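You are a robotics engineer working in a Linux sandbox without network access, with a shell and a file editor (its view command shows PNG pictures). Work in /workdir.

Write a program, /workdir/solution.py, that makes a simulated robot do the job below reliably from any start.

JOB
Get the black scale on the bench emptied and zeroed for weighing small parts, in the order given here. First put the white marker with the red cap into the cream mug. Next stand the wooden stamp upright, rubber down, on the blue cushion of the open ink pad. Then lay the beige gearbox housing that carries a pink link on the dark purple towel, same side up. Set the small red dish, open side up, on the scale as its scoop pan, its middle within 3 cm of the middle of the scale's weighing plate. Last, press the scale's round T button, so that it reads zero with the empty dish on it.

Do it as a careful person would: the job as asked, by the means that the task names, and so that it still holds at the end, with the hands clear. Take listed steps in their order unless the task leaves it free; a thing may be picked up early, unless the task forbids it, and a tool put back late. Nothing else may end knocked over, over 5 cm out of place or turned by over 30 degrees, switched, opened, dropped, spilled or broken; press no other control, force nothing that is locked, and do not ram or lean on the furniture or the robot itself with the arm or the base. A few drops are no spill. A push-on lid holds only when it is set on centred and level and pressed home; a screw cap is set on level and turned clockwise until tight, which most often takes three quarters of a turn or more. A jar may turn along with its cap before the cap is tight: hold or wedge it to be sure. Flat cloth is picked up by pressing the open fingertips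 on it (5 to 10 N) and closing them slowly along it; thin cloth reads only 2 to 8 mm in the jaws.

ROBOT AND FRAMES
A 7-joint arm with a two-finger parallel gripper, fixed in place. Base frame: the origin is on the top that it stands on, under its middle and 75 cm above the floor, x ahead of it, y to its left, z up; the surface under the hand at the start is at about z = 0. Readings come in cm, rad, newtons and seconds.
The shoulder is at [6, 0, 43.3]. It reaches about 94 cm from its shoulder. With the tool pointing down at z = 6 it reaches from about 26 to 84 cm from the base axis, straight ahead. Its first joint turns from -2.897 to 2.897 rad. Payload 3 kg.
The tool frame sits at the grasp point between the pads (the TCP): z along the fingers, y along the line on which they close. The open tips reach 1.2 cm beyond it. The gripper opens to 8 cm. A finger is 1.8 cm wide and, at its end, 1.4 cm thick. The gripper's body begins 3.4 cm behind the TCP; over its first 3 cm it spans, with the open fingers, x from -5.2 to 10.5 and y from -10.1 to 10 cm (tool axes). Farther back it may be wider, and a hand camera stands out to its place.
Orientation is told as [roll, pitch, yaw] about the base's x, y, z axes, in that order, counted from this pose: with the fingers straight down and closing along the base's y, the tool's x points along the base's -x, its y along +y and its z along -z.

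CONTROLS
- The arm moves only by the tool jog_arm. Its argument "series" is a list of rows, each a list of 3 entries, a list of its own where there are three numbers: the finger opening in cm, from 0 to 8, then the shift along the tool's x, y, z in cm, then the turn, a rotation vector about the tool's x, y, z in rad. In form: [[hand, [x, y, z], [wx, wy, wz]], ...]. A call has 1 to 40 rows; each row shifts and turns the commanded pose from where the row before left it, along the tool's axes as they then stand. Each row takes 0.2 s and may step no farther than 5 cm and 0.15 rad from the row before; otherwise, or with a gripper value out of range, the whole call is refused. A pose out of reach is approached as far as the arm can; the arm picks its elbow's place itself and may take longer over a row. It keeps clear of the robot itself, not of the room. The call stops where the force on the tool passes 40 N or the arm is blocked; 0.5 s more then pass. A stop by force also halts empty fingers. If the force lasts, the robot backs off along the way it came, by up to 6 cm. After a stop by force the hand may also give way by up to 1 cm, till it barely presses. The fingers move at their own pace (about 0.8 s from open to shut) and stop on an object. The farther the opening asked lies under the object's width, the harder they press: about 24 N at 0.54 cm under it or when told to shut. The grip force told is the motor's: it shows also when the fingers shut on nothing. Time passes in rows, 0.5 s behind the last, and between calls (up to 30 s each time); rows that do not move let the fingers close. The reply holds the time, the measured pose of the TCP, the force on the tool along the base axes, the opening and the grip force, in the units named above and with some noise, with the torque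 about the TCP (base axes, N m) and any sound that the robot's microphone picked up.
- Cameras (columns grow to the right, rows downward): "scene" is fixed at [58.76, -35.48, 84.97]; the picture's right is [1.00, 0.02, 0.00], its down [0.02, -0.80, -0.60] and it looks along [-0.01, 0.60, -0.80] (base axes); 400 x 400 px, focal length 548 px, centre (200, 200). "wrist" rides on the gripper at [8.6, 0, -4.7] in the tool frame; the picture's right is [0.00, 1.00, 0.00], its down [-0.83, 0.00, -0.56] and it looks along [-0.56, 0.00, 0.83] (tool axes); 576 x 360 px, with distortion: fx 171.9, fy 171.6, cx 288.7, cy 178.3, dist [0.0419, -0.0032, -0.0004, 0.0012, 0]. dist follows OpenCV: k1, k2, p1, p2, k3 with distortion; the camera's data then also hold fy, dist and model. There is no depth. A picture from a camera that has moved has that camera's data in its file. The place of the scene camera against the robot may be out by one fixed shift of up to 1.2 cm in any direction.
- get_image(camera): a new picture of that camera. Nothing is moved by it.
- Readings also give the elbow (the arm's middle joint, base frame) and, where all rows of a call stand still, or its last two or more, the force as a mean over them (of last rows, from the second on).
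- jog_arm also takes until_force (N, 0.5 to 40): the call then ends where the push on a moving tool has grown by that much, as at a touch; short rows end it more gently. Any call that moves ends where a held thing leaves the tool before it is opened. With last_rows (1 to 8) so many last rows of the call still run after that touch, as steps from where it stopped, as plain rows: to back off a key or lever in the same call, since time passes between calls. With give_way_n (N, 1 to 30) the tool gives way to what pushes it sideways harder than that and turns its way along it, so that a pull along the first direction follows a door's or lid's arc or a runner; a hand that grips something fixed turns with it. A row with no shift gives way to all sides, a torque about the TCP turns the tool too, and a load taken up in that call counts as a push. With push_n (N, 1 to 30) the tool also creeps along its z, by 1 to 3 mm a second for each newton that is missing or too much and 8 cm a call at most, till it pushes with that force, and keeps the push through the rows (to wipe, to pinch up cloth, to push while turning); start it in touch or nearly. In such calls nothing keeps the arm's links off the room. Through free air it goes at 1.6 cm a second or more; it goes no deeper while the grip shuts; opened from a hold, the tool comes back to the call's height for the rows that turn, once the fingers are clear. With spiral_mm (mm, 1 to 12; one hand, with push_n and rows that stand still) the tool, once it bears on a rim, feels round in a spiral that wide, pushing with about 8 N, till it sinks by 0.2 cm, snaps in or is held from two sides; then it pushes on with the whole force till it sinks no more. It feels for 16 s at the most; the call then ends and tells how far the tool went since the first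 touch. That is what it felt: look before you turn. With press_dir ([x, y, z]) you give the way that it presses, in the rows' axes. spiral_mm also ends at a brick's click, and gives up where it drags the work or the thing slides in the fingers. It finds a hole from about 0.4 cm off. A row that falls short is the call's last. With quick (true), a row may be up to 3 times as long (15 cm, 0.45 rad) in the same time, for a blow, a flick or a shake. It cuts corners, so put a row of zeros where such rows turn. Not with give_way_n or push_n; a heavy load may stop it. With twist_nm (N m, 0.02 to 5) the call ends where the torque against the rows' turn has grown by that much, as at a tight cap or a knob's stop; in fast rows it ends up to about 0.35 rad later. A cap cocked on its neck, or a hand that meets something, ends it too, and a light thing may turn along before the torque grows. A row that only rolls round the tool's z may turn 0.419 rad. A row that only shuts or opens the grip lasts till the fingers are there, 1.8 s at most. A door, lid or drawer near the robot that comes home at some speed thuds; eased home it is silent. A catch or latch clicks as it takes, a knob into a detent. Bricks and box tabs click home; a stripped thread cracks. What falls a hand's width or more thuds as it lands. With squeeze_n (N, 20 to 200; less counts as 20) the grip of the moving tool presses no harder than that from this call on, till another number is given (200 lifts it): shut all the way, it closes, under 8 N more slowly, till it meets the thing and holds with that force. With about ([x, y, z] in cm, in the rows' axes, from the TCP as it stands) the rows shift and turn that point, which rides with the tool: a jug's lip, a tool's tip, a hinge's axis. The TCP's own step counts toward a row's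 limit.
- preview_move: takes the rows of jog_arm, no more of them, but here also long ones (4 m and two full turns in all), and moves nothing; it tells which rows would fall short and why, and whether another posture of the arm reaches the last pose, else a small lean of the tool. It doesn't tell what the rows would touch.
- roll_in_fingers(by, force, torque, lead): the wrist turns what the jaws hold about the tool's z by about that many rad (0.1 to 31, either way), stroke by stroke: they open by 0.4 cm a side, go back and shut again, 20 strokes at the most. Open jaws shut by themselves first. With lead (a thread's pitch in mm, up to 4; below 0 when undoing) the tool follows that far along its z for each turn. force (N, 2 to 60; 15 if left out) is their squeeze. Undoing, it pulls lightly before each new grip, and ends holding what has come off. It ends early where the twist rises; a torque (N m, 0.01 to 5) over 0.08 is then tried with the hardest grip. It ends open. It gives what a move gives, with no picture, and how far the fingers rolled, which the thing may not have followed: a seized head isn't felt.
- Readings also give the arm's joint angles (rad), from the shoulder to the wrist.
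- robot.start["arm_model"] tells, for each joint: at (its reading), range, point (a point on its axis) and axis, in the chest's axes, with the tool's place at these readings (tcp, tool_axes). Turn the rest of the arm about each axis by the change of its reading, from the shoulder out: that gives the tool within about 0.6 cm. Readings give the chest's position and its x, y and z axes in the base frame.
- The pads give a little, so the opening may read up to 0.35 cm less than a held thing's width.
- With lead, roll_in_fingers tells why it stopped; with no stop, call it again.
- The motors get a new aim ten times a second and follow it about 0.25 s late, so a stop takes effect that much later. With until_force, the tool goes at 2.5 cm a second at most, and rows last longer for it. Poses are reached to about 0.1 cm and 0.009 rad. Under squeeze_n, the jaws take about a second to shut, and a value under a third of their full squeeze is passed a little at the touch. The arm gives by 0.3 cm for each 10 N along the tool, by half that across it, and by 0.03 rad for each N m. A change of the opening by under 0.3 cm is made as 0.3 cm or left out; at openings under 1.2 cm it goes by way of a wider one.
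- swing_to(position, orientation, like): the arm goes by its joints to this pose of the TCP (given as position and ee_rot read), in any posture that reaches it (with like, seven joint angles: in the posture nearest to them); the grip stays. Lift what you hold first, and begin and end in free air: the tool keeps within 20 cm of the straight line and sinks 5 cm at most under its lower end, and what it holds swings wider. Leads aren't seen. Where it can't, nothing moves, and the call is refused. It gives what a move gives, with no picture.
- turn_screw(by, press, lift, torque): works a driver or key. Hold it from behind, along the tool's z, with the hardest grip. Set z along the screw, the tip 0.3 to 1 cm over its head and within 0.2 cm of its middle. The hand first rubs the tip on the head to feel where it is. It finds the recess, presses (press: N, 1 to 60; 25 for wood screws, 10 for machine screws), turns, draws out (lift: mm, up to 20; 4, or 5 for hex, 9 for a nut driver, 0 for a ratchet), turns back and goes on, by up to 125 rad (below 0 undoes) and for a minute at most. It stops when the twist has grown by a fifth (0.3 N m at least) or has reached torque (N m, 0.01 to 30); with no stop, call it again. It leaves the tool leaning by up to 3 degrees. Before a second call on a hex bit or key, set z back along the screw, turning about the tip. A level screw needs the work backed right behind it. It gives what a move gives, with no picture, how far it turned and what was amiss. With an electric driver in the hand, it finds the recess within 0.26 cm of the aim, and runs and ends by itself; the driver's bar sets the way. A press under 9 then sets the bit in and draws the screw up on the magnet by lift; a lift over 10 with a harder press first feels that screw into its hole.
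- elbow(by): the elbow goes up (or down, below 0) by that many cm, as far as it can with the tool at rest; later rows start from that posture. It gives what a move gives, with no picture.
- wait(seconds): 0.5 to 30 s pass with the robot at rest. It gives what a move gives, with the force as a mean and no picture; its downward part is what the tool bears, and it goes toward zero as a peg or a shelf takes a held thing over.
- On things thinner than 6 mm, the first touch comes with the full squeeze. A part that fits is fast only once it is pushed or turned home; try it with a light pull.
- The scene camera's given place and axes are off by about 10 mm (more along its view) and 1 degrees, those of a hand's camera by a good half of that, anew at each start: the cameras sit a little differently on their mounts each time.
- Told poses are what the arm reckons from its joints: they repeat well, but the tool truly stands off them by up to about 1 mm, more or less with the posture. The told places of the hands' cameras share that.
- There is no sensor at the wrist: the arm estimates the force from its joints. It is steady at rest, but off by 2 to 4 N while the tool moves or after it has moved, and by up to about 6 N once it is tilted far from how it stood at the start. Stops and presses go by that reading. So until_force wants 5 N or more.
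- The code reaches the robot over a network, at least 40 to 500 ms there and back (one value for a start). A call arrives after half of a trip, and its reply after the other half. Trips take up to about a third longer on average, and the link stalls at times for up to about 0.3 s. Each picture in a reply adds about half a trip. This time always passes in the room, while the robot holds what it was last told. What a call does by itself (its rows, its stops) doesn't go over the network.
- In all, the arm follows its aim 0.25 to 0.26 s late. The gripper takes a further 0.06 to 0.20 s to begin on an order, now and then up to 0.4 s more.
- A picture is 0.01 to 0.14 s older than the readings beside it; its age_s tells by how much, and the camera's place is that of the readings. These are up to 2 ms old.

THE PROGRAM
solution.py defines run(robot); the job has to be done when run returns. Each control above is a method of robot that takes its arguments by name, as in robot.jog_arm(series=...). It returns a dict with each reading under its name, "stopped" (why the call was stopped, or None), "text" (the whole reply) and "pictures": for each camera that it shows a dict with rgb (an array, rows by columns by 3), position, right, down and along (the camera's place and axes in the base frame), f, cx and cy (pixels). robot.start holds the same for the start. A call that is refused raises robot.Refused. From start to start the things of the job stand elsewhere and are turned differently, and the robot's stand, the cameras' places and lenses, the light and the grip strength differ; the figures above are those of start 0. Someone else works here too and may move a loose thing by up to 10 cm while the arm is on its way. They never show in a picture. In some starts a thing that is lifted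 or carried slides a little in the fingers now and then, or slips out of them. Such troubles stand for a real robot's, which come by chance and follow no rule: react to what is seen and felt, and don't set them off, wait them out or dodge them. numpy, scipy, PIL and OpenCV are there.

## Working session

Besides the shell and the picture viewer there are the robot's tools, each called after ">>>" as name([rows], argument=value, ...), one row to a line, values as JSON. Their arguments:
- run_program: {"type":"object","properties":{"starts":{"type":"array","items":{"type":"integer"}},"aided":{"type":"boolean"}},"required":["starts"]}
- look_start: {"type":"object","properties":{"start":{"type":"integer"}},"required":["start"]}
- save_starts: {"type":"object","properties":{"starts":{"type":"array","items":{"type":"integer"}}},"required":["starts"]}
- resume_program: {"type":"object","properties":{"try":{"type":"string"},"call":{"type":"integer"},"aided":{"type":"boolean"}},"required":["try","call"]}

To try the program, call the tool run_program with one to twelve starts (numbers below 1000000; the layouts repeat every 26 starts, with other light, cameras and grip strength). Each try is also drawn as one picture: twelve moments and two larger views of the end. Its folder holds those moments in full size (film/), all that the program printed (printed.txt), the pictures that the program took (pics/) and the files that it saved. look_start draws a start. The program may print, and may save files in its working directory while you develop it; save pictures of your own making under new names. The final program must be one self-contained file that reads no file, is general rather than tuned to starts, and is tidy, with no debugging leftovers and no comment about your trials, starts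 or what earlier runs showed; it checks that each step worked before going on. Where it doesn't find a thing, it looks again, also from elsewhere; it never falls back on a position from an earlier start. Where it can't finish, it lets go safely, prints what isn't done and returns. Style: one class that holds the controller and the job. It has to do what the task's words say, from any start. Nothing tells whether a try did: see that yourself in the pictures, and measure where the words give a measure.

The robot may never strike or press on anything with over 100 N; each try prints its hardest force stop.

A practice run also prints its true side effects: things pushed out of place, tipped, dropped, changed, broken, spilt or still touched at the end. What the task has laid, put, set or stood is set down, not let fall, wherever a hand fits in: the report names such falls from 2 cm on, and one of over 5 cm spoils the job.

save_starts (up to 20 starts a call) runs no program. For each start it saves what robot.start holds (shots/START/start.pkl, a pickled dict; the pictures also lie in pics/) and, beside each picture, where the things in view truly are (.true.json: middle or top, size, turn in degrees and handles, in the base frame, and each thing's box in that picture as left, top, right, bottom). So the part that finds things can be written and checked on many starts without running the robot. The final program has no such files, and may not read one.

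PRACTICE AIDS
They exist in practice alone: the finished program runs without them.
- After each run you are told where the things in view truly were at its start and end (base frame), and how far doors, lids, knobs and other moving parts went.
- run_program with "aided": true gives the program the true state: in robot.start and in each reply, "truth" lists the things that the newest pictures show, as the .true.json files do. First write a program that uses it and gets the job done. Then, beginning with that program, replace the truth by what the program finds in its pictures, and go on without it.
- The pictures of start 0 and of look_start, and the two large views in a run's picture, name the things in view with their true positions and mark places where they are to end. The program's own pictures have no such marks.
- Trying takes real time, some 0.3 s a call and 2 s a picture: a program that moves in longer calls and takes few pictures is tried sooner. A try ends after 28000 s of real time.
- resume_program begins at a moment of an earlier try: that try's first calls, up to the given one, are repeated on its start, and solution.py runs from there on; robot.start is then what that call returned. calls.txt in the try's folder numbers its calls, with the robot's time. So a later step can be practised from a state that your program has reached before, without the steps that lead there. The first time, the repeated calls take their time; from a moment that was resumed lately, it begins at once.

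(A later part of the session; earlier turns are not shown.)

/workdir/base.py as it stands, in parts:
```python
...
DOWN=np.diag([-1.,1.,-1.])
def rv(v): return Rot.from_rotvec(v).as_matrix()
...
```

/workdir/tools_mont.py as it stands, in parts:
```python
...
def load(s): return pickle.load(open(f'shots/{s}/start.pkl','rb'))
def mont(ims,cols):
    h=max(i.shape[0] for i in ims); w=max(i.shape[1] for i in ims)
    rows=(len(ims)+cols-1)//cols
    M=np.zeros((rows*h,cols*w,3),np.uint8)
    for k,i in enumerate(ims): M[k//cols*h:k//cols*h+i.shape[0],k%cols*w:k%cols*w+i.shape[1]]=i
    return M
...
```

>>> run_program(starts=[1,2,3,4,6,8,12,15,16,17,21,25], aided=true)

```text
start 1: the program ran to its end; ended at 24 s after 18 calls; force stops 0; side effects: none; picture: runs/005_start1/film.png
truly, at the start (base frame, cm): marker pen middle [57.0, 16.2, 2.7], turned 180.0 degrees; mug middle [62.4, 2.3, 4.8], turned -62.0 degrees; rubber stamp middle [60.5, 23.3, 5.7], turned -16.0 degrees; ink pad top [78.5, 8.5, 1.4], turned -4.0 degrees; housing with a loose link middle [52.8, 25.4, 2.9], turned 180.0 degrees; microfibre towel middle [10.1, 49.8, 0.9], its own corners [[11.9, 53.3, 0.3], [-1.9, 62.7, 0.1], [-2.1, 37.5, 0.4], [21.1, 37.3, 0.8]], 73% lying open; reject dish middle [29.4, 14.5, 1.3], turned -51.0 degrees; parts scale pan top [57.0, 22.7, 1.8], turned 180.0 degrees; parts scale tare button middle [51.5, 33.1, 1.9], slid to -0.0 (shut 0.0, open 0.2); crank link middle [51.4, 23.7, 3.5], turned 180.0 degrees; parts scale middle [57.0, 24.5, 0.9], turned 180.0 degrees; toy motor middle [39.4, 37.6, 2.2], turned -179.0 degrees; toy motor middle [36.9, 37.6, 2.2], turned -178.0 degrees; toy motor middle [34.4, 37.5, 2.2], turned -179.0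 degrees; toy motor middle [31.9, 37.5, 2.2], turned -178.0 degrees
truly, at the end (base frame, cm): marker pen middle [57.0, 16.2, 2.7], turned 180.0 degrees; mug middle [62.4, 2.3, 4.8], turned -62.0 degrees; rubber stamp middle [60.5, 23.3, 5.7], turned -16.0 degrees; ink pad top [78.5, 8.5, 1.4], turned -4.0 degrees; housing with a loose link middle [52.8, 25.4, 2.9], turned 180.0 degrees; microfibre towel middle [10.1, 49.8, 0.9], its own corners [[11.9, 53.3, 0.3], [-1.9, 62.7, 0.1], [-2.1, 37.5, 0.4], [21.1, 37.3, 0.8]], 73% lying open; reject dish middle [29.4, 14.5, 1.3], turned -51.0 degrees; parts scale pan top [57.0, 22.7, 1.8], turned 180.0 degrees; parts scale tare button middle [51.5, 33.1, 1.9], slid to -0.0 (shut 0.0, open 0.2); toy motor middle [26.7, 45.9, 2.2], turned -180.0 degrees; toy motor middle [29.2, 46.0, 2.2], turned -178.0 degrees; toy motor middle [29.3, 41.7, 2.2], turned -180.0 degrees; toy motor middle [31.6, 50.3, 2.2], turned -178.0 degrees; toy motor middle [31.7, 46.0, 2.2], turned -179.0 degrees; toy motor middle [31.8, 41.8, 2.2], turned -178.0 degrees; blister tray middle [33.0, 43.9, 2.1], turned -179.0 degrees
truly, parts that move: parts scale tare button slides from 0 (shut) to 2 (open) mm: -0 at the start, -0 to -0 on the way, -0 at the end; contact arm turns from -4 (shut) to 100 (open) degrees: 100 at the start, 100 to 100 on the way, 100 at the end; count key slides from 0 (shut) to 2 (open) mm: -0 at the start, -0 to -0 on the way, -0 at the end; zero key slides from 0 (shut) to 2 (open) mm: -0 at the start, -0 to -0 on the way, -0 at the end

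start 2: the program ran to its end; ended at 30 s after 18 calls; force stops 0; side effects: none; picture: runs/005_start2/film.png
truly, at the start (base frame, cm): marker pen middle [74.1, 22.7, 2.7], turned -88.0 degrees; mug middle [49.9, 5.4, 4.8], turned 93.0 degrees; rubber stamp middle [69.5, 25.6, 5.7], turned 86.0 degrees; ink pad top [92.5, 3.2, 1.4], turned 100.0 degrees; housing with a loose link middle [61.7, 26.8, 3.0], turned -179.0 degrees; microfibre towel middle [20.1, 49.8, 0.9], its own corners [[21.9, 53.3, 0.3], [8.1, 62.7, 0.1], [7.9, 37.5, 0.4], [31.1, 37.3, 0.8]], 73% lying open; reject dish middle [25.0, 18.5, 1.3], turned 85.0 degrees; parts scale pan top [67.0, 22.7, 1.8], turned 180.0 degrees; parts scale tare button middle [61.5, 33.1, 1.9], slid to -0.0 (shut 0.0, open 0.2); toy motor middle [39.3, 41.7, 2.2], turned -180.0 degrees; toy motor middle [41.8, 41.7, 2.2], turned -178.0 degrees; toy motor middle [41.9, 37.4, 2.2], turned -178.0 degrees; toy motor middle [39.2, 46.0, 2.2], turned -178.0 degrees; toy motor middle [36.7, 45.9, 2.2], turned -180.0 degrees; toy motor middle [44.3, 41.8, 2.2], turned -179.0 degrees; toy motor middle [41.7, 46.0, 2.2], turned -179.0 degrees
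truly, at the end (base frame, cm): marker pen middle [74.1, 22.7, 2.7], turned -88.0 degrees; mug middle [49.9, 5.4, 4.8], turned 93.0 degrees; rubber stamp middle [69.5, 25.6, 5.7], turned 86.0 degrees; ink pad top [92.5, 3.2, 1.4], turned 100.0 degrees; housing with a loose link middle [61.7, 26.8, 3.0], turned -179.0 degrees; microfibre towel middle [20.1, 49.8, 0.9], its own corners [[21.9, 53.3, 0.3], [8.1, 62.7, 0.1], [7.9, 37.5, 0.4], [31.1, 37.3, 0.8]], 73% lying open; reject dish middle [25.0, 18.5, 1.3], turned 85.0 degrees; parts scale pan top [67.0, 22.7, 1.8], turned 180.0 degrees; toy motor middle [36.7, 45.9, 2.2], turned -180.0 degrees; toy motor middle [39.2, 46.0, 2.2], turned -178.0 degrees; toy motor middle [39.3, 41.7, 2.2], turned -180.0 degrees; toy motor middle [41.6, 50.3, 2.2], turned -178.0 degrees; toy motor middle [41.7, 46.0, 2.2], turned -179.0 degrees; toy motor middle [41.8, 41.7, 2.2], turned -178.0 degrees; blister tray middle [43.0, 43.9, 2.1], turned -179.0 degrees; toy motor middle [44.1, 50.4, 2.2], turned -179.0 degrees
truly, parts that move: parts scale tare button slides from 0 (shut) to 2 (open) mm: -0 at the start, -0 to -0 on the way, -0 at the end; contact arm turns from -4 (shut) to 100 (open) degrees: 100 at the start, 100 to 100 on the way, 100 at the end; count key slides from 0 (shut) to 2 (open) mm: -0 at the start, -0 to -0 on the way, -0 at the end; zero key slides from 0 (shut) to 2 (open) mm: -0 at the start, -0 to -0 on the way, -0 at the end

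start 3: the program ran to its end; ended at 27 s after 18 calls; force stops 0; side effects: none; picture: runs/005_start3/film.png
truly, at the start (base frame, cm): marker pen middle [67.0, 16.2, 2.7], turned 180.0 degrees; mug middle [31.9, -3.9, 4.8], turned 162.0 degrees; rubber stamp middle [72.3, 21.2, 5.7], turned 5.0 degrees; ink pad top [91.3, -3.4, 1.4], turned -136.0 degrees; housing with a loose link middle [61.7, 29.0, 3.1], turned 8.0 degrees; microfibre towel middle [20.1, 49.8, 0.9], its own corners [[21.9, 53.3, 0.3], [8.1, 62.7, 0.1], [7.9, 37.5, 0.4], [31.1, 37.3, 0.8]], 73% lying open; reject dish middle [34.9, 21.2, 1.3], turned 9.0 degrees; parts scale pan top [67.0, 22.7, 1.8], turned 180.0 degrees
truly, at the end (base frame, cm): marker pen middle [67.0, 16.2, 2.7], turned 180.0 degrees; mug middle [31.9, -3.9, 4.8], turned 162.0 degrees; rubber stamp middle [72.3, 21.2, 5.7], turned 5.0 degrees; ink pad top [91.3, -3.4, 1.4], turned -136.0 degrees; housing with a loose link middle [61.7, 29.0, 3.1], turned 8.0 degrees; microfibre towel middle [20.1, 49.8, 0.9], its own corners [[21.9, 53.3, 0.3], [8.1, 62.7, 0.1], [7.9, 37.5, 0.4], [31.1, 37.3, 0.8]], 73% lying open; reject dish middle [34.9, 21.2, 1.3], turned 9.0 degrees; parts scale pan top [67.0, 22.7, 1.8], turned 180.0 degrees; toy motor middle [36.7, 45.9, 2.2], turned -180.0 degrees; toy motor middle [39.2, 46.0, 2.2], turned -178.0 degrees; toy motor middle [39.3, 41.7, 2.2], turned -180.0 degrees; toy motor middle [41.6, 50.3, 2.2], turned -178.0 degrees; toy motor middle [41.7, 46.0, 2.2], turned -179.0 degrees; toy motor middle [41.8, 41.7, 2.2], turned -178.0 degrees; blister tray middle [43.0, 43.9, 2.1], turned -179.0 degrees; toy motor middle [44.1, 50.4, 2.2], turned -179.0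 degrees
truly, parts that move: contact arm turns from -4 (shut) to 100 (open) degrees: 100 at the start, 100 to 100 on the way, 100 at the end; count key slides from 0 (shut) to 2 (open) mm: -0 at the start, -0 to -0 on the way, -0 at the end; zero key slides from 0 (shut) to 2 (open) mm: -0 at the start, -0 to -0 on the way, -0 at the end
short 0.31 [-0.16 31.62 21.53  2.51  0.18 -0.24] [-0.555, -0.077, 0.408, 2.796, 0.049, 0.705, -2.543]

start 4: the program ran to its end; ended at 27 s after 18 calls; force stops 0; side effects: none; picture: runs/005_start4/film.png
truly, at the start (base frame, cm): marker pen middle [68.9, 16.0, 2.7], turned 12.0 degrees; mug middle [33.3, 3.1, 4.8], turned 35.0 degrees; rubber stamp middle [71.2, 22.8, 5.7], turned -88.0 degrees; ink pad top [89.4, 4.0, 1.4], turned -47.0 degrees; housing with a loose link middle [63.2, 29.0, 3.1], turned 17.0 degrees; microfibre towel middle [20.1, 49.8, 0.9], its own corners [[21.9, 53.3, 0.3], [8.1, 62.7, 0.1], [7.9, 37.5, 0.4], [31.1, 37.3, 0.8]], 73% lying open; reject dish middle [37.3, 17.6, 1.3], turned 66.0 degrees; parts scale pan top [67.0, 22.7, 1.8], turned 180.0 degrees; crank link middle [64.1, 30.9, 3.7], turned 16.0 degrees; toy motor middle [49.4, 37.6, 2.2], turned -179.0 degrees; parts scale middle [67.0, 24.5, 0.9], turned 180.0 degrees; toy motor middle [46.9, 37.6, 2.2], turned -178.0 degrees; toy motor middle [44.4, 37.5, 2.2], turned -179.0 degrees; toy motor middle [41.9, 37.4, 2.2], turned -178.0 degrees; toy motor middle [49.3, 41.9, 2.2], turned -179.0 degrees; toy motor middle [46.8, 41.9, 2.2], turned -178.0 degrees
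truly, at the end (base frame, cm): marker pen middle [68.9, 16.0, 2.7], turned 12.0 degrees; mug middle [33.3, 3.1, 4.8], turned 35.0 degrees; rubber stamp middle [71.2, 22.8, 5.7], turned -88.0 degrees; ink pad top [89.4, 4.0, 1.4], turned -47.0 degrees; housing with a loose link middle [63.2, 29.0, 3.1], turned 17.0 degrees; microfibre towel middle [20.1, 49.8, 0.9], its own corners [[21.9, 53.3, 0.3], [8.1, 62.7, 0.1], [7.9, 37.5, 0.4], [31.1, 37.3, 0.8]], 73% lying open; reject dish middle [37.3, 17.6, 1.3], turned 66.0 degrees; parts scale pan top [67.0, 22.7, 1.8], turned 180.0 degrees; toy motor middle [36.7, 45.9, 2.2], turned -180.0 degrees; toy motor middle [39.2, 46.0, 2.2], turned -178.0 degrees; toy motor middle [39.3, 41.7, 2.2], turned -180.0 degrees; toy motor middle [41.6, 50.3, 2.2], turned -178.0 degrees; toy motor middle [41.7, 46.0, 2.2], turned -179.0 degrees; toy motor middle [41.8, 41.7, 2.2], turned -178.0 degrees; blister tray middle [43.0, 43.9, 2.1], turned -179.0 degrees; toy motor middle [44.1, 50.4, 2.2], turned -179.0 degrees
truly, parts that move: contact arm turns from -4 (shut) to 100 (open) degrees: 100 at the start, 100 to 100 on the way, 100 at the end; count key slides from 0 (shut) to 2 (open) mm: -0 at the start, -0 to -0 on the way, -0 at the end; zero key slides from 0 (shut) to 2 (open) mm: -0 at the start, -0 to -0 on the way, -0 at the end

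start 6: the program ran to its end; ended at 26 s after 18 calls; force stops 0; side effects: none; picture: runs/005_start6/film.png
truly, at the start (base frame, cm): marker pen middle [70.1, 15.0, 2.7], turned -8.0 degrees; mug middle [55.1, -5.8, 4.8], turned 11.0 degrees; rubber stamp middle [77.0, 22.3, 5.7], turned -113.0 degrees; ink pad top [88.6, 3.6, 1.4], turned -37.0 degrees; housing with a loose link middle [67.8, 25.4, 2.9], turned 180.0 degrees; microfibre towel middle [25.1, 49.8, 0.9], its own corners [[26.9, 53.3, 0.3], [13.1, 62.7, 0.1], [12.9, 37.5, 0.4], [36.1, 37.3, 0.8]], 73% lying open; reject dish middle [35.3, 21.7, 1.3], turned -107.0 degrees; parts scale pan top [72.0, 22.7, 1.8], turned 180.0 degrees; parts scale tare button middle [66.5, 33.1, 1.9], slid to -0.0 (shut 0.0, open 0.2); toy motor middle [46.9, 37.4, 2.2], turned -178.0 degrees; toy motor middle [44.3, 41.7, 2.2], turned -180.0 degrees; toy motor middle [49.4, 37.5, 2.2], turned -179.0 degrees; toy motor middle [46.8, 41.7, 2.2], turned -178.0 degrees; toy motor middle [49.3, 41.8, 2.2], turned -179.0 degrees; toy motor middle [51.9, 37.6, 2.2], turned -178.0 degrees; toy motor middle [41.7, 45.9, 2.2], turned -180.0 degrees
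truly, at the end (base frame, cm): marker pen middle [70.1, 15.0, 2.7], turned -8.0 degrees; mug middle [55.1, -5.8, 4.8], turned 11.0 degrees; rubber stamp middle [77.0, 22.3, 5.7], turned -113.0 degrees; ink pad top [88.6, 3.6, 1.4], turned -37.0 degrees; housing with a loose link middle [67.8, 25.4, 2.9], turned 180.0 degrees; microfibre towel middle [25.1, 49.8, 0.9], its own corners [[26.9, 53.3, 0.3], [13.1, 62.7, 0.1], [12.9, 37.5, 0.4], [36.1, 37.3, 0.8]], 73% lying open; reject dish middle [35.3, 21.7, 1.3], turned -107.0 degrees; parts scale pan top [72.0, 22.7, 1.8], turned 180.0 degrees; parts scale tare button middle [66.5, 33.1, 1.9], slid to -0.0 (shut 0.0, open 0.2); toy motor middle [41.7, 45.9, 2.2], turned -180.0 degrees; toy motor middle [44.2, 46.0, 2.2], turned -178.0 degrees; toy motor middle [44.3, 41.7, 2.2], turned -180.0 degrees; toy motor middle [46.6, 50.3, 2.2], turned -178.0 degrees; toy motor middle [46.7, 46.0, 2.2], turned -179.0 degrees; toy motor middle [46.8, 41.7, 2.2], turned -178.0 degrees; blister tray middle [48.0, 43.9, 2.1], turned -179.0 degrees
truly, parts that move: parts scale tare button slides from 0 (shut) to 2 (open) mm: -0 at the start, -0 to -0 on the way, -0 at the end; contact arm turns from -4 (shut) to 100 (open) degrees: 100 at the start, 100 to 100 on the way, 100 at the end; count key slides from 0 (shut) to 2 (open) mm: -0 at the start, -0 to -0 on the way, -0 at the end; zero key slides from 0 (shut) to 2 (open) mm: -0 at the start, -0 to -0 on the way, -0 at the end
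short 0.34 [ 0.63 36.44 18.89  1.51  0.    0.  ] [-0.049, 0.054, 0.642, 2.841, -0.148, 0.258, -1.403]

start 8: the program ran to its end; ended at 26 s after 18 calls; force stops 0; side effects: none; picture: runs/005_start8/film.png
truly, at the start (base frame, cm): marker pen middle [67.0, 16.2, 2.7], turned 180.0 degrees; mug middle [61.2, -1.3, 4.8], turned -67.0 degrees; rubber stamp middle [69.0, 24.1, 5.7], turned -95.0 degrees; ink pad top [88.8, -10.1, 1.4], turned 10.0 degrees; housing with a loose link middle [62.8, 25.4, 2.9], turned 180.0 degrees; microfibre towel middle [20.1, 49.8, 0.9], its own corners [[21.9, 53.3, 0.3], [8.1, 62.7, 0.1], [7.9, 37.5, 0.4], [31.1, 37.3, 0.8]], 73% lying open; reject dish middle [23.9, 23.1, 1.3], turned 159.0 degrees; parts scale pan top [67.0, 22.7, 1.8], turned 180.0 degrees; parts scale tare button middle [61.5, 33.1, 1.9], slid to -0.0 (shut 0.0, open 0.2); toy motor middle [41.9, 37.4, 2.2], turned -178.0 degrees; toy motor middle [39.3, 41.7, 2.2], turned -180.0 degrees; toy motor middle [44.4, 37.5, 2.2], turned -179.0 degrees; toy motor middle [41.8, 41.7, 2.2], turned -178.0 degrees; toy motor middle [36.7, 45.9, 2.2], turned -180.0 degrees; toy motor middle [44.3, 41.8, 2.2], turned -179.0 degrees; toy motor middle [46.9, 37.6, 2.2], turned -178.0 degrees
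truly, at the end (base frame, cm): marker pen middle [67.0, 16.2, 2.7], turned 180.0 degrees; mug middle [61.2, -1.3, 4.8], turned -67.0 degrees; rubber stamp middle [69.0, 24.1, 5.7], turned -95.0 degrees; ink pad top [88.8, -10.1, 1.4], turned 10.0 degrees; housing with a loose link middle [62.8, 25.4, 2.9], turned 180.0 degrees; microfibre towel middle [20.1, 49.8, 0.9], its own corners [[21.9, 53.3, 0.3], [8.1, 62.7, 0.1], [7.9, 37.5, 0.4], [31.1, 37.3, 0.8]], 73% lying open; reject dish middle [23.9, 23.1, 1.3], turned 159.0 degrees; parts scale pan top [67.0, 22.7, 1.8], turned 180.0 degrees; toy motor middle [36.7, 45.9, 2.2], turned -180.0 degrees; toy motor middle [39.2, 46.0, 2.2], turned -178.0 degrees; toy motor middle [39.3, 41.7, 2.2], turned -180.0 degrees; toy motor middle [41.6, 50.3, 2.2], turned -178.0 degrees; toy motor middle [41.7, 46.0, 2.2], turned -179.0 degrees; toy motor middle [41.8, 41.7, 2.2], turned -178.0 degrees; blister tray middle [43.0, 43.9, 2.1], turned -179.0 degrees; toy motor middle [44.1, 50.4, 2.2], turned -179.0 degrees
truly, parts that move: parts scale tare button slides from 0 (shut) to 2 (open) mm: -0 at the start, -0 to -0 on the way, -0 at the end; contact arm turns from -4 (shut) to 100 (open) degrees: 100 at the start, 100 to 100 on the way, 100 at the end; count key slides from 0 (shut) to 2 (open) mm: -0 at the start, -0 to -0 on the way, -0 at the end; zero key slides from 0 (shut) to 2 (open) mm: -0 at the start, -0 to -0 on the way, -0 at the end

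start 12: the program ran to its end; ended at 28 s after 18 calls; force stops 0; side effects: none; picture: runs/005_start12/film.png
truly, at the start (base frame, cm): marker pen middle [57.0, 16.2, 2.7], turned -180.0 degrees; mug middle [42.4, -4.1, 4.8], turned 4.0 degrees; rubber stamp middle [61.8, 28.9, 5.7], turned 39.0 degrees; ink pad top [68.3, 4.2, 1.4], turned -76.0 degrees; housing with a loose link middle [52.7, 25.4, 2.9], turned 180.0 degrees; microfibre towel middle [10.1, 49.8, 0.9], its own corners [[11.9, 53.3, 0.3], [-1.9, 62.7, 0.1], [-2.2, 37.5, 0.4], [21.0, 37.3, 0.8]], 73% lying open; reject dish middle [40.6, 16.7, 1.3], turned -16.0 degrees; parts scale pan top [57.0, 22.7, 1.8], turned 180.0 degrees; parts scale tare button middle [51.5, 33.1, 1.9], slid to -0.0 (shut 0.0, open 0.2); ink pad middle [71.8, 5.1, 0.8], turned -76.0 degrees; crank link middle [51.4, 23.8, 3.5], turned 180.0 degrees; parts scale middle [57.0, 24.5, 0.9], turned 180.0 degrees
truly, at the end (base frame, cm): marker pen middle [57.0, 16.2, 2.7], turned -180.0 degrees; mug middle [42.4, -4.1, 4.8], turned 4.0 degrees; rubber stamp middle [61.8, 28.9, 5.7], turned 39.0 degrees; ink pad top [68.3, 4.2, 1.4], turned -76.0 degrees; housing with a loose link middle [52.7, 25.4, 2.9], turned 180.0 degrees; microfibre towel middle [10.1, 49.8, 0.9], its own corners [[11.9, 53.3, 0.3], [-1.9, 62.7, 0.1], [-2.2, 37.5, 0.4], [21.0, 37.3, 0.8]], 73% lying open; reject dish middle [40.6, 16.7, 1.3], turned -16.0 degrees; parts scale pan top [57.0, 22.7, 1.8], turned 180.0 degrees; parts scale tare button middle [51.5, 33.1, 1.9], slid to -0.0 (shut 0.0, open 0.2); toy motor middle [26.7, 45.9, 2.2], turned -180.0 degrees; toy motor middle [29.2, 46.0, 2.2], turned -178.0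 degrees; toy motor middle [29.3, 41.7, 2.2], turned -180.0 degrees; toy motor middle [31.5, 50.4, 2.2], turned -178.0 degrees; toy motor middle [31.7, 46.1, 2.2], turned -179.0 degrees; toy motor middle [31.8, 41.8, 2.2], turned -178.0 degrees; blister tray middle [33.0, 43.9, 2.1], turned -179.0 degrees
truly, parts that move: parts scale tare button slides from 0 (shut) to 2 (open) mm: -0 at the start, -0 to -0 on the way, -0 at the end; contact arm turns from -4 (shut) to 100 (open) degrees: 100 at the start, 100 to 100 on the way, 100 at the end; count key slides from 0 (shut) to 2 (open) mm: -0 at the start, -0 to -0 on the way, -0 at the end; zero key slides from 0 (shut) to 2 (open) mm: -0 at the start, -0 to -0 on the way, -0 at the end
short 0.32 [ 1.42 49.84 25.92  1.57  0.    0.  ] [-0.972, -0.168, 2.41, 2.409, 0.195, 0.614, -1.709]

start 15: the program ran to its end; ended at 28 s after 18 calls; force stops 0; side effects: none; picture: runs/005_start15/film.png
truly, at the start (base frame, cm): marker pen middle [72.0, 16.2, 2.7], turned -180.0 degrees; mug middle [53.5, 0.4, 4.8], turned 48.0 degrees; rubber stamp middle [76.8, 27.3, 5.7], turned 103.0 degrees; ink pad top [92.7, -1.0, 1.4], turned 51.0 degrees; housing with a loose link middle [67.4, 28.5, 2.9], turned -148.0 degrees; microfibre towel middle [25.1, 49.8, 0.9], its own corners [[26.9, 53.3, 0.3], [13.1, 62.7, 0.1], [12.8, 37.5, 0.4], [36.0, 37.3, 0.8]], 73% lying open; reject dish middle [54.6, 20.9, 1.3], turned -161.0 degrees; parts scale pan top [72.0, 22.7, 1.8], turned 180.0 degrees; toy motor middle [46.9, 37.5, 2.2], turned -178.0 degrees; toy motor middle [49.4, 37.5, 2.2], turned -179.0 degrees; toy motor middle [51.9, 37.6, 2.2], turned -178.0 degrees; toy motor middle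 [54.4, 37.7, 2.2], turned -179.0 degrees; toy motor middle [46.8, 41.8, 2.2], turned -178.0 degrees; toy motor middle [44.3, 41.7, 2.2], turned -180.0 degrees; toy motor middle [49.3, 41.8, 2.2], turned -179.0 degrees; toy motor middle [51.8, 41.9, 2.2], turned -178.0 degrees
truly, at the end (base frame, cm): marker pen middle [72.0, 16.2, 2.7], turned -180.0 degrees; mug middle [53.5, 0.4, 4.8], turned 48.0 degrees; rubber stamp middle [76.8, 27.3, 5.7], turned 103.0 degrees; ink pad top [92.7, -1.0, 1.4], turned 51.0 degrees; housing with a loose link middle [67.4, 28.5, 2.9], turned -148.0 degrees; microfibre towel middle [25.1, 49.8, 0.9], its own corners [[26.9, 53.3, 0.3], [13.1, 62.7, 0.1], [12.8, 37.5, 0.4], [36.0, 37.3, 0.8]], 73% lying open; reject dish middle [54.6, 20.9, 1.3], turned -161.0 degrees; parts scale pan top [72.0, 22.7, 1.8], turned 180.0 degrees; toy motor middle [41.7, 45.9, 2.2], turned -180.0 degrees; toy motor middle [44.2, 46.0, 2.2], turned -178.0 degrees; toy motor middle [44.3, 41.7, 2.2], turned -180.0 degrees; toy motor middle [46.5, 50.4, 2.2], turned -178.0 degrees; toy motor middle [46.7, 46.1, 2.2], turned -179.0 degrees; toy motor middle [46.8, 41.8, 2.2], turned -178.0 degrees; blister tray middle [48.0, 43.9, 2.1], turned -179.0 degrees; toy motor middle [49.0, 50.4, 2.2], turned -179.0 degrees
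truly, parts that move: contact arm turns from -4 (shut) to 100 (open) degrees: 100 at the start, 100 to 100 on the way, 100 at the end; count key slides from 0 (shut) to 2 (open) mm: -0 at the start, -0 to -0 on the way, -0 at the end; zero key slides from 0 (shut) to 2 (open) mm: -0 at the start, -0 to -0 on the way, -0 at the end

start 16: the program ran to its end; ended at 28 s after 18 calls; force stops 0; side effects: none; picture: runs/005_start16/film.png
truly, at the start (base frame, cm): marker pen middle [77.0, 16.2, 2.7], turned 180.0 degrees; mug middle [53.2, -10.4, 4.8], turned 172.0 degrees; rubber stamp middle [83.0, 30.1, 5.7], turned 109.0 degrees; ink pad top [90.8, 6.3, 1.4], turned -156.0 degrees; housing with a loose link middle [73.0, 27.9, 3.0], turned -164.0 degrees; microfibre towel middle [30.1, 49.8, 0.9], its own corners [[31.9, 53.3, 0.3], [18.1, 62.7, 0.1], [17.9, 37.5, 0.4], [41.1, 37.3, 0.8]], 73% lying open; reject dish middle [47.4, 14.2, 1.3], turned -171.0 degrees; parts scale pan top [77.0, 22.7, 1.8], turned 180.0 degrees; motor cover middle [15.0, 33.2, 0.6], turned -105.0 degrees; motor cover middle [9.2, 35.0, 0.6], turned -163.0 degrees; bare housing middle [15.4, 21.1, 1.1], turned 171.0 degrees; motor cover middle [2.8, 35.3, 0.6], turned 168.0 degrees; screw tray middle [2.5, 26.5, 0.8], turned -177.0 degrees
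truly, at the end (base frame, cm): marker pen middle [77.0, 16.2, 2.7], turned 180.0 degrees; mug middle [53.2, -10.4, 4.8], turned 172.0 degrees; rubber stamp middle [83.0, 30.1, 5.7], turned 109.0 degrees; ink pad top [90.8, 6.3, 1.4], turned -156.0 degrees; housing with a loose link middle [73.0, 27.9, 3.0], turned -164.0 degrees; microfibre towel middle [30.1, 49.8, 0.9], its own corners [[31.9, 53.3, 0.3], [18.1, 62.7, 0.1], [17.9, 37.5, 0.4], [41.1, 37.3, 0.8]], 73% lying open; reject dish middle [47.4, 14.2, 1.3], turned -171.0 degrees; parts scale pan top [77.0, 22.7, 1.8], turned 180.0 degrees; toy motor middle [46.7, 45.9, 2.2], turned -180.0 degrees; toy motor middle [49.2, 46.0, 2.2], turned -178.0 degrees; toy motor middle [49.3, 41.7, 2.2], turned -180.0 degrees; toy motor middle [51.6, 50.3, 2.2], turned -178.0 degrees; toy motor middle [51.7, 46.0, 2.2], turned -179.0 degrees; toy motor middle [51.8, 41.7, 2.2], turned -178.0 degrees; blister tray middle [53.0, 43.9, 2.1], turned -179.0 degrees; toy motor middle [54.1, 50.4, 2.2], turned -179.0 degrees
truly, parts that move: contact arm turns from -4 (shut) to 100 (open) degrees: 100 at the start, 100 to 100 on the way, 100 at the end; count key slides from 0 (shut) to 2 (open) mm: -0 at the start, -0 to -0 on the way, -0 at the end; zero key slides from 0 (shut) to 2 (open) mm: -0 at the start, -0 to -0 on the way, -0 at the end

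start 17: the program ran to its end; ended at 25 s after 18 calls; force stops 0; side effects: none; picture: runs/005_start17/film.png
truly, at the start (base frame, cm): marker pen middle [67.0, 16.2, 2.7], turned 180.0 degrees; mug middle [47.4, 3.3, 4.8], turned 158.0 degrees; rubber stamp middle [70.7, 26.9, 5.7], turned 167.0 degrees; ink pad top [66.9, -9.7, 1.4], turned -12.0 degrees; housing with a loose link middle [62.8, 25.4, 2.9], turned 180.0 degrees; microfibre towel middle [20.1, 49.8, 0.9], its own corners [[21.9, 53.3, 0.3], [8.1, 62.7, 0.1], [7.9, 37.5, 0.4], [31.1, 37.3, 0.8]], 73% lying open; reject dish middle [31.9, 19.2, 1.3], turned 134.0 degrees; parts scale pan top [67.0, 22.7, 1.8], turned 180.0 degrees; parts scale tare button middle [61.5, 33.1, 1.9], slid to -0.0 (shut 0.0, open 0.2); crank link middle [61.4, 23.7, 3.5], turned 180.0 degrees; toy motor middle [44.4, 37.5, 2.2], turned -179.0 degrees; toy motor middle [41.9, 37.4, 2.2], turned -178.0 degrees; toy motor middle [46.9, 37.6, 2.2], turned -178.0 degrees; toy motor middle [49.4, 37.6, 2.2], turned -179.0 degrees; toy motor middle [44.3, 41.8, 2.2], turned -179.0 degrees; toy motor middle [41.8, 41.7, 2.2], turned -178.0 degrees
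truly, at the end (base frame, cm): marker pen middle [67.0, 16.2, 2.7], turned 180.0 degrees; mug middle [47.4, 3.3, 4.8], turned 158.0 degrees; rubber stamp middle [70.7, 26.9, 5.7], turned 167.0 degrees; ink pad top [66.9, -9.7, 1.4], turned -12.0 degrees; housing with a loose link middle [62.8, 25.4, 2.9], turned 180.0 degrees; microfibre towel middle [20.1, 49.8, 0.9], its own corners [[21.9, 53.3, 0.3], [8.1, 62.7, 0.1], [7.9, 37.5, 0.4], [31.1, 37.3, 0.8]], 73% lying open; reject dish middle [31.9, 19.2, 1.3], turned 134.0 degrees; parts scale pan top [67.0, 22.7, 1.8], turned 180.0 degrees; toy motor middle [36.7, 45.9, 2.2], turned -180.0 degrees; toy motor middle [39.2, 46.0, 2.2], turned -178.0 degrees; toy motor middle [39.3, 41.7, 2.2], turned -180.0 degrees; toy motor middle [41.6, 50.3, 2.2], turned -178.0 degrees; toy motor middle [41.7, 46.0, 2.2], turned -179.0 degrees; toy motor middle [41.8, 41.7, 2.2], turned -178.0 degrees; blister tray middle [43.0, 43.9, 2.1], turned -179.0 degrees; toy motor middle [44.1, 50.4, 2.2], turned -179.0 degrees
truly, parts that move: parts scale tare button slides from 0 (shut) to 2 (open) mm: -0 at the start, -0 to -0 on the way, -0 at the end; contact arm turns from -4 (shut) to 100 (open) degrees: 100 at the start, 100 to 100 on the way, 100 at the end; count key slides from 0 (shut) to 2 (open) mm: -0 at the start, -0 to -0 on the way, -0 at the end; zero key slides from 0 (shut) to 2 (open) mm: -0 at the start, -0 to -0 on the way, -0 at the end

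start 21: the program ran to its end; ended at 27 s after 18 calls; force stops 0; side effects: none; picture: runs/005_start21/film.png
truly, at the start (base frame, cm): marker pen middle [51.8, -28.9, 2.7], turned 135.0 degrees; mug middle [21.2, -20.4, 4.8], turned 11.0 degrees; rubber stamp middle [64.2, -23.8, 5.7], turned -146.0 degrees; ink pad top [57.6, -66.1, 1.4], turned -3.0 degrees; housing with a loose link middle [55.3, -19.3, 2.9], turned 135.0 degrees; microfibre towel middle [42.4, 28.1, 0.9], its own corners [[46.1, 29.2, 0.3], [43.0, 45.7, 0.1], [25.0, 28.0, 0.4], [41.3, 11.5, 0.8]], 73% lying open; reject dish middle [31.0, -6.8, 1.3], turned 113.0 degrees; parts scale pan top [56.4, -24.3, 1.8], turned 135.0 degrees; parts scale tare button middle [59.8, -13.0, 1.9], slid to -0.0 (shut 0.0, open 0.2); toy motor middle [50.2, 8.8, 2.2], turned 135.0 degrees; toy motor middle [51.3, 13.6, 2.2], turned 135.0 degrees; toy motor middle [52.0, 7.1, 2.2], turned 137.0 degrees; toy motor middle [53.1, 11.9, 2.2], turned 137.0 degrees; toy motor middle [49.0, 4.0, 2.2], turned 137.0 degrees; toy motor middle [55.0, 10.2, 2.2], turned 136.0 degrees; toy motor middle [53.8, 5.3, 2.2], turned 136.0 degrees
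truly, at the end (base frame, cm): marker pen middle [51.8, -28.9, 2.7], turned 135.0 degrees; mug middle [21.2, -20.4, 4.8], turned 11.0 degrees; rubber stamp middle [64.2, -23.8, 5.7], turned -146.0 degrees; ink pad top [57.6, -66.1, 1.4], turned -3.0 degrees; housing with a loose link middle [55.3, -19.3, 2.9], turned 135.0 degrees; microfibre towel middle [42.4, 28.1, 0.9], its own corners [[46.1, 29.2, 0.3], [43.0, 45.7, 0.1], [25.0, 28.0, 0.4], [41.3, 11.5, 0.8]], 73% lying open; reject dish middle [31.0, -6.8, 1.3], turned 113.0 degrees; parts scale pan top [56.4, -24.3, 1.8], turned 135.0 degrees; toy motor middle [51.3, 13.6, 2.2], turned 135.0 degrees; toy motor middle [53.1, 11.9, 2.2], turned 137.0 degrees; toy motor middle [50.2, 8.8, 2.2], turned 135.0 degrees; toy motor middle [57.9, 13.3, 2.2], turned 137.0 degrees; toy motor middle [55.0, 10.2, 2.2], turned 136.0 degrees; toy motor middle [52.0, 7.1, 2.2], turned 137.0 degrees; blister tray middle [54.4, 7.8, 2.1], turned 136.0 degrees; toy motor middle [59.7, 11.6, 2.2], turned 136.0 degrees
truly, parts that move: parts scale tare button slides from 0 (shut) to 2 (open) mm: -0 at the start, -0 to -0 on the way, -0 at the end; contact arm turns from -4 (shut) to 100 (open) degrees: 100 at the start, 100 to 100 on the way, 100 at the end; count key slides from 0 (shut) to 2 (open) mm: -0 at the start, -0 to -0 on the way, -0 at the end; zero key slides from 0 (shut) to 2 (open) mm: -0 at the start, -0 to -0 on the way, -0 at the end

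start 25: the program ran to its end; ended at 31 s after 18 calls; force stops 0; side effects: none; picture: runs/005_start25/film.png
truly, at the start (base frame, cm): marker pen middle [67.0, 16.2, 2.7], turned 180.0 degrees; mug middle [31.9, 0.1, 4.8], turned 148.0 degrees; rubber stamp middle [70.9, 23.2, 5.7], turned 56.0 degrees; ink pad top [72.5, 3.8, 1.4], turned -99.0 degrees; housing with a loose link middle [62.8, 25.4, 2.9], turned 180.0 degrees; microfibre towel middle [20.1, 49.8, 0.9], its own corners [[21.9, 53.3, 0.3], [8.1, 62.7, 0.1], [7.9, 37.5, 0.4], [31.1, 37.3, 0.8]], 73% lying open; reject dish middle [44.0, 19.1, 1.3], turned 97.0 degrees; parts scale pan top [67.0, 22.7, 1.8], turned 180.0 degrees; parts scale tare button middle [61.5, 33.1, 1.9], slid to -0.0 (shut 0.0, open 0.2); crank link middle [61.4, 23.7, 3.5], turned 180.0 degrees; toy motor middle [49.4, 37.6, 2.2], turned -179.0 degrees; toy motor middle [46.9, 37.6, 2.2], turned -178.0 degrees; toy motor middle [44.4, 37.5, 2.2], turned -179.0 degrees; toy motor middle [41.9, 37.4, 2.2], turned -178.0 degrees; toy motor middle [49.3, 41.9, 2.2], turned -179.0 degrees; toy motor middle [46.8, 41.9, 2.2], turned -178.0 degrees
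truly, at the end (base frame, cm): marker pen middle [67.0, 16.2, 2.7], turned 180.0 degrees; mug middle [31.9, 0.1, 4.8], turned 148.0 degrees; rubber stamp middle [70.9, 23.2, 5.7], turned 56.0 degrees; ink pad top [72.5, 3.8, 1.4], turned -99.0 degrees; housing with a loose link middle [62.8, 25.4, 2.9], turned 180.0 degrees; microfibre towel middle [20.1, 49.8, 0.9], its own corners [[21.9, 53.3, 0.3], [8.1, 62.7, 0.1], [7.9, 37.5, 0.4], [31.1, 37.3, 0.8]], 73% lying open; reject dish middle [44.0, 19.1, 1.3], turned 97.0 degrees; parts scale pan top [67.0, 22.7, 1.8], turned 180.0 degrees; parts scale tare button middle [61.5, 33.1, 1.9], slid to -0.0 (shut 0.0, open 0.2); toy motor middle [36.7, 45.9, 2.2], turned -180.0 degrees; toy motor middle [39.2, 46.0, 2.2], turned -178.0 degrees; toy motor middle [39.3, 41.7, 2.2], turned -180.0 degrees; toy motor middle [41.6, 50.3, 2.2], turned -178.0 degrees; toy motor middle [41.7, 46.0, 2.2], turned -179.0 degrees; toy motor middle [41.8, 41.7, 2.2], turned -178.0 degrees; blister tray middle [43.0, 43.9, 2.1], turned -179.0 degrees
truly, parts that move: parts scale tare button slides from 0 (shut) to 2 (open) mm: -0 at the start, -0 to -0 on the way, -0 at the end; contact arm turns from -4 (shut) to 100 (open) degrees: 100 at the start, 100 to 100 on the way, 100 at the end; count key slides from 0 (shut) to 2 (open) mm: -0 at the start, -0 to -0 on the way, -0 at the end; zero key slides from 0 (shut) to 2 (open) mm: -0 at the start, -0 to -0 on the way, -0 at the end
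```

```bash
cd /workdir
cat > vis0.py <<'E'
import numpy as np,cv2,pickle,glob,time
from types import SimpleNamespace as NS
from scipy.optimize import least_squares
from base import *
def mkview(pic,read=None):
    v=NS(rgb=pic['rgb'],told=np.array(pic['position'],float),axes0=Rot.from_matrix(np.array([pic['right'],pic['down'],pic['along']]).T).as_matrix(),
      K=np.array([[pic['f'],0,pic['cx']],[0,pic.get('fy',pic['f']),pic['cy']],[0,0,1]]),dist=np.array(pic.get('dist',np.zeros(5)),float))
    v.pos=v.told.copy();v.axes=v.axes0.copy()
    if read: v.p=np.array(read['position']);v.R=Rot.from_euler('xyz',read['ee_rot']).as_matrix()@DOWN; v.w=read['gripper_width']
    return v
def project(v,P):
    c=(P-v.pos)@v.axes; z=np.maximum(c[...,2],1e-3)
    x=np.clip(c[...,0]/z,-2.4,2.4);y=np.clip(c[...,1]/z,-1.9,1.9);r=x*x+y*y;k1,k2,p1,p2=v.dist[:4]
    g=1+k1*r+k2*r*r
    return np.stack([v.K[0,0]*(x*g+2*p1*x*y+p2*(r+2*x*x))+v.K[0,2],v.K[1,1]*(y*g+p1*(r+2*y*y)+2*p2*x*y)+v.K[1,2]],-1)
def sample(v,img,P):
    uv=project(v,P).astype(np.float32)
    return cv2.remap(img,uv[...,0],uv[...,1],cv2.INTER_LINEAR)
def grid(c,half,res,z):
    a=np.arange(-half,half,res);X,Y=np.meshgrid(c[0]+a,c[1]-a)
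    return np.stack([X,Y,np.full_like(X,z)],-1)
def calibrate(views,centre,verbose=False):
    res=0.12;half=26
    G=grid(centre,half,res,2.0);F=[]
    sift=cv2.SIFT_create(1200,contrastThreshold=0.02)
    for v in views:
        g=cv2.cvtColor(v.rgb,cv2.COLOR_RGB2GRAY)
        m=np.zeros(g.shape,np.uint8);m[4:222,4:-4]=255
        o=sample(v,g,G);mo=sample(v,m,G)
        mo[np.linalg.norm(G-v.told,axis=-1)>2.0*(v.told[2]-2)]=0
        kp,de=sift.detectAndCompute(o,cv2.erode(mo,np.ones((7,7),np.uint8)))
        xy=np.array([k.pt for k in kp])-0.25; P=np.c_[centre[0]-half+xy[:,0]*res,centre[1]+half-xy[:,1]*res,np.full(len(xy),2.0)]
        d=(P-v.pos)@v.axes; d/=np.linalg.norm(d,axis=1,keepdims=True)
        F.append((P,de/np.linalg.norm(de,axis=1,keepdims=True),d,np.radians([k.angle for k in kp])))
    I=[];J=[];DA=[];DB=[]
    for i in range(len(views)):
        for j in range(i):
            (Pa,da,ra,aa),(Pb,db,rb,ab)=F[i],F[j]
            D=np.sqrt(np.maximum(0,2-2*da@db.T))
            D[(np.linalg.norm(Pa[:,None]-Pb,axis=2)>4.5)|(np.cos(aa[:,None]-ab)<0.9)]=2
            b=D.argmin(1);s=np.sort(D,1)
            ok=(s[:,0]<0.5)&(s[:,0]<0.75*s[:,1])&(D.argmin(0)[b]==np.arange(len(b)))
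            I+=[i]*ok.sum();J+=[j]*ok.sum();DA.append(ra[ok]);DB.append(rb[b[ok]])
    I=np.array(I);J=np.array(J);DA=np.vstack(DA);DB=np.vstack(DB)
    C=np.array([v.axes0 for v in views]);T=np.array([v.told for v in views])
    def geom(x):
        A=C@rv(x[3:]);O=T+C@x[:3]
        a=np.einsum('nij,nj->ni',A[I],DA);b=np.einsum('nij,nj->ni',A[J],DB)
        n=np.cross(a,b);nn=np.linalg.norm(n,axis=1);d=O[J]-O[I]
        t=np.einsum('ni,ni->n',np.cross(d,b),n)/nn**2
        return np.einsum('ni,ni->n',d,n)/nn,O[I]+a*t[:,None]
    x=np.zeros(6)
    for sc in (0.5,0.15,0.05):
        r=least_squares(lambda x:np.r_[geom(x)[0],x[:3]*0.05,x[3:]*3],x,loss='cauchy',f_scale=sc,x_scale=[1,1,1,.02,.02,.02]);x=r.x
    e,P=geom(x)
    if verbose:
        cov=np.linalg.inv(r.jac.T@r.jac)*0.05**2
        print(len(I),(abs(e)<0.1).sum(),'med %.3f'%np.median(abs(e)),x[:3],np.degrees(x[3:]),'sd',np.sqrt(np.diag(cov))[:3])
    return x
def apply(views,x):
    off=np.mean([v.told-v.p-v.R@[8.58,0,-4.73] for v in views],0)
    for v in views:
        v.pos=v.told-off+v.axes0@x[:3];v.axes=v.axes0@rv(x[3:])
    return off
def loadrun(path):
    o=pickle.load(open(path,'rb'));V={l['tag']:mkview(l['pic'],l['read']) for l in o['log'] if l['cam']=='wrist'}
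    T={}
    for t in o['start']['truth']+[t for l in o['log'] for t in l['truth']]:
        T.setdefault(t['name']+('2' if t['name']=='ink pad' and 'centre' in t else ''),t)
    return o,V,T
if __name__=='__main__':
    from tools_mont import mont
    np.set_printoptions(precision=2,suppress=True,linewidth=200)
    ims=[];cal={}
    for f in sorted(glob.glob('runs/005_start*/out.pkl')):
        o,V,T=loadrun(f);c=T['parts scale pan']['top'];t0=time.time()
        print(f[5:16],end=' ')
        x=calibrate([V[k] for k in('s0','s1','s2','s3')],c,True)
        off=apply(list(V.values()),x);cal[f]=x
        b=T['parts scale tare button']['centre']
        G=grid(b,2.0,0.04,2.1);row=[]
        for k in('s0','s1','s2','s3'):
            im=sample(V[k],V[k].rgb[:,:,::-1].copy(),G);cv2.circle(im,(50,50),20,(0,255,0),1);row.append(im)
        ims.append(np.hstack(row))
    pickle.dump(cal,open('tmp/cal.pkl','wb'))
    cv2.imwrite('tmp/a.png',mont(ims,3))
E
python3 vis0.py
```

```text
005_start1/ 237 178 med 0.027 [0.27 0.28 0.61] [-0.07  0.44 -0.71] sd [0.04 0.06 0.17]
005_start12 119 83 med 0.052 [ 0.24  0.3  -0.54] [-0.8   0.45 -0.21] sd [0.03 0.07 0.13]
005_start15 115 87 med 0.041 [-0.36 -0.03  0.45] [ 0.1   0.52 -0.13] sd [0.04 0.07 0.14]Traceback (most recent call last):
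  File "/workdir/vis0.py", line 80, in <module>
    b=T['parts scale tare button']['centre']
      ~^^^^^^^^^^^^^^^^^^^^^^^^^^^
KeyError: 'parts scale tare button'
```

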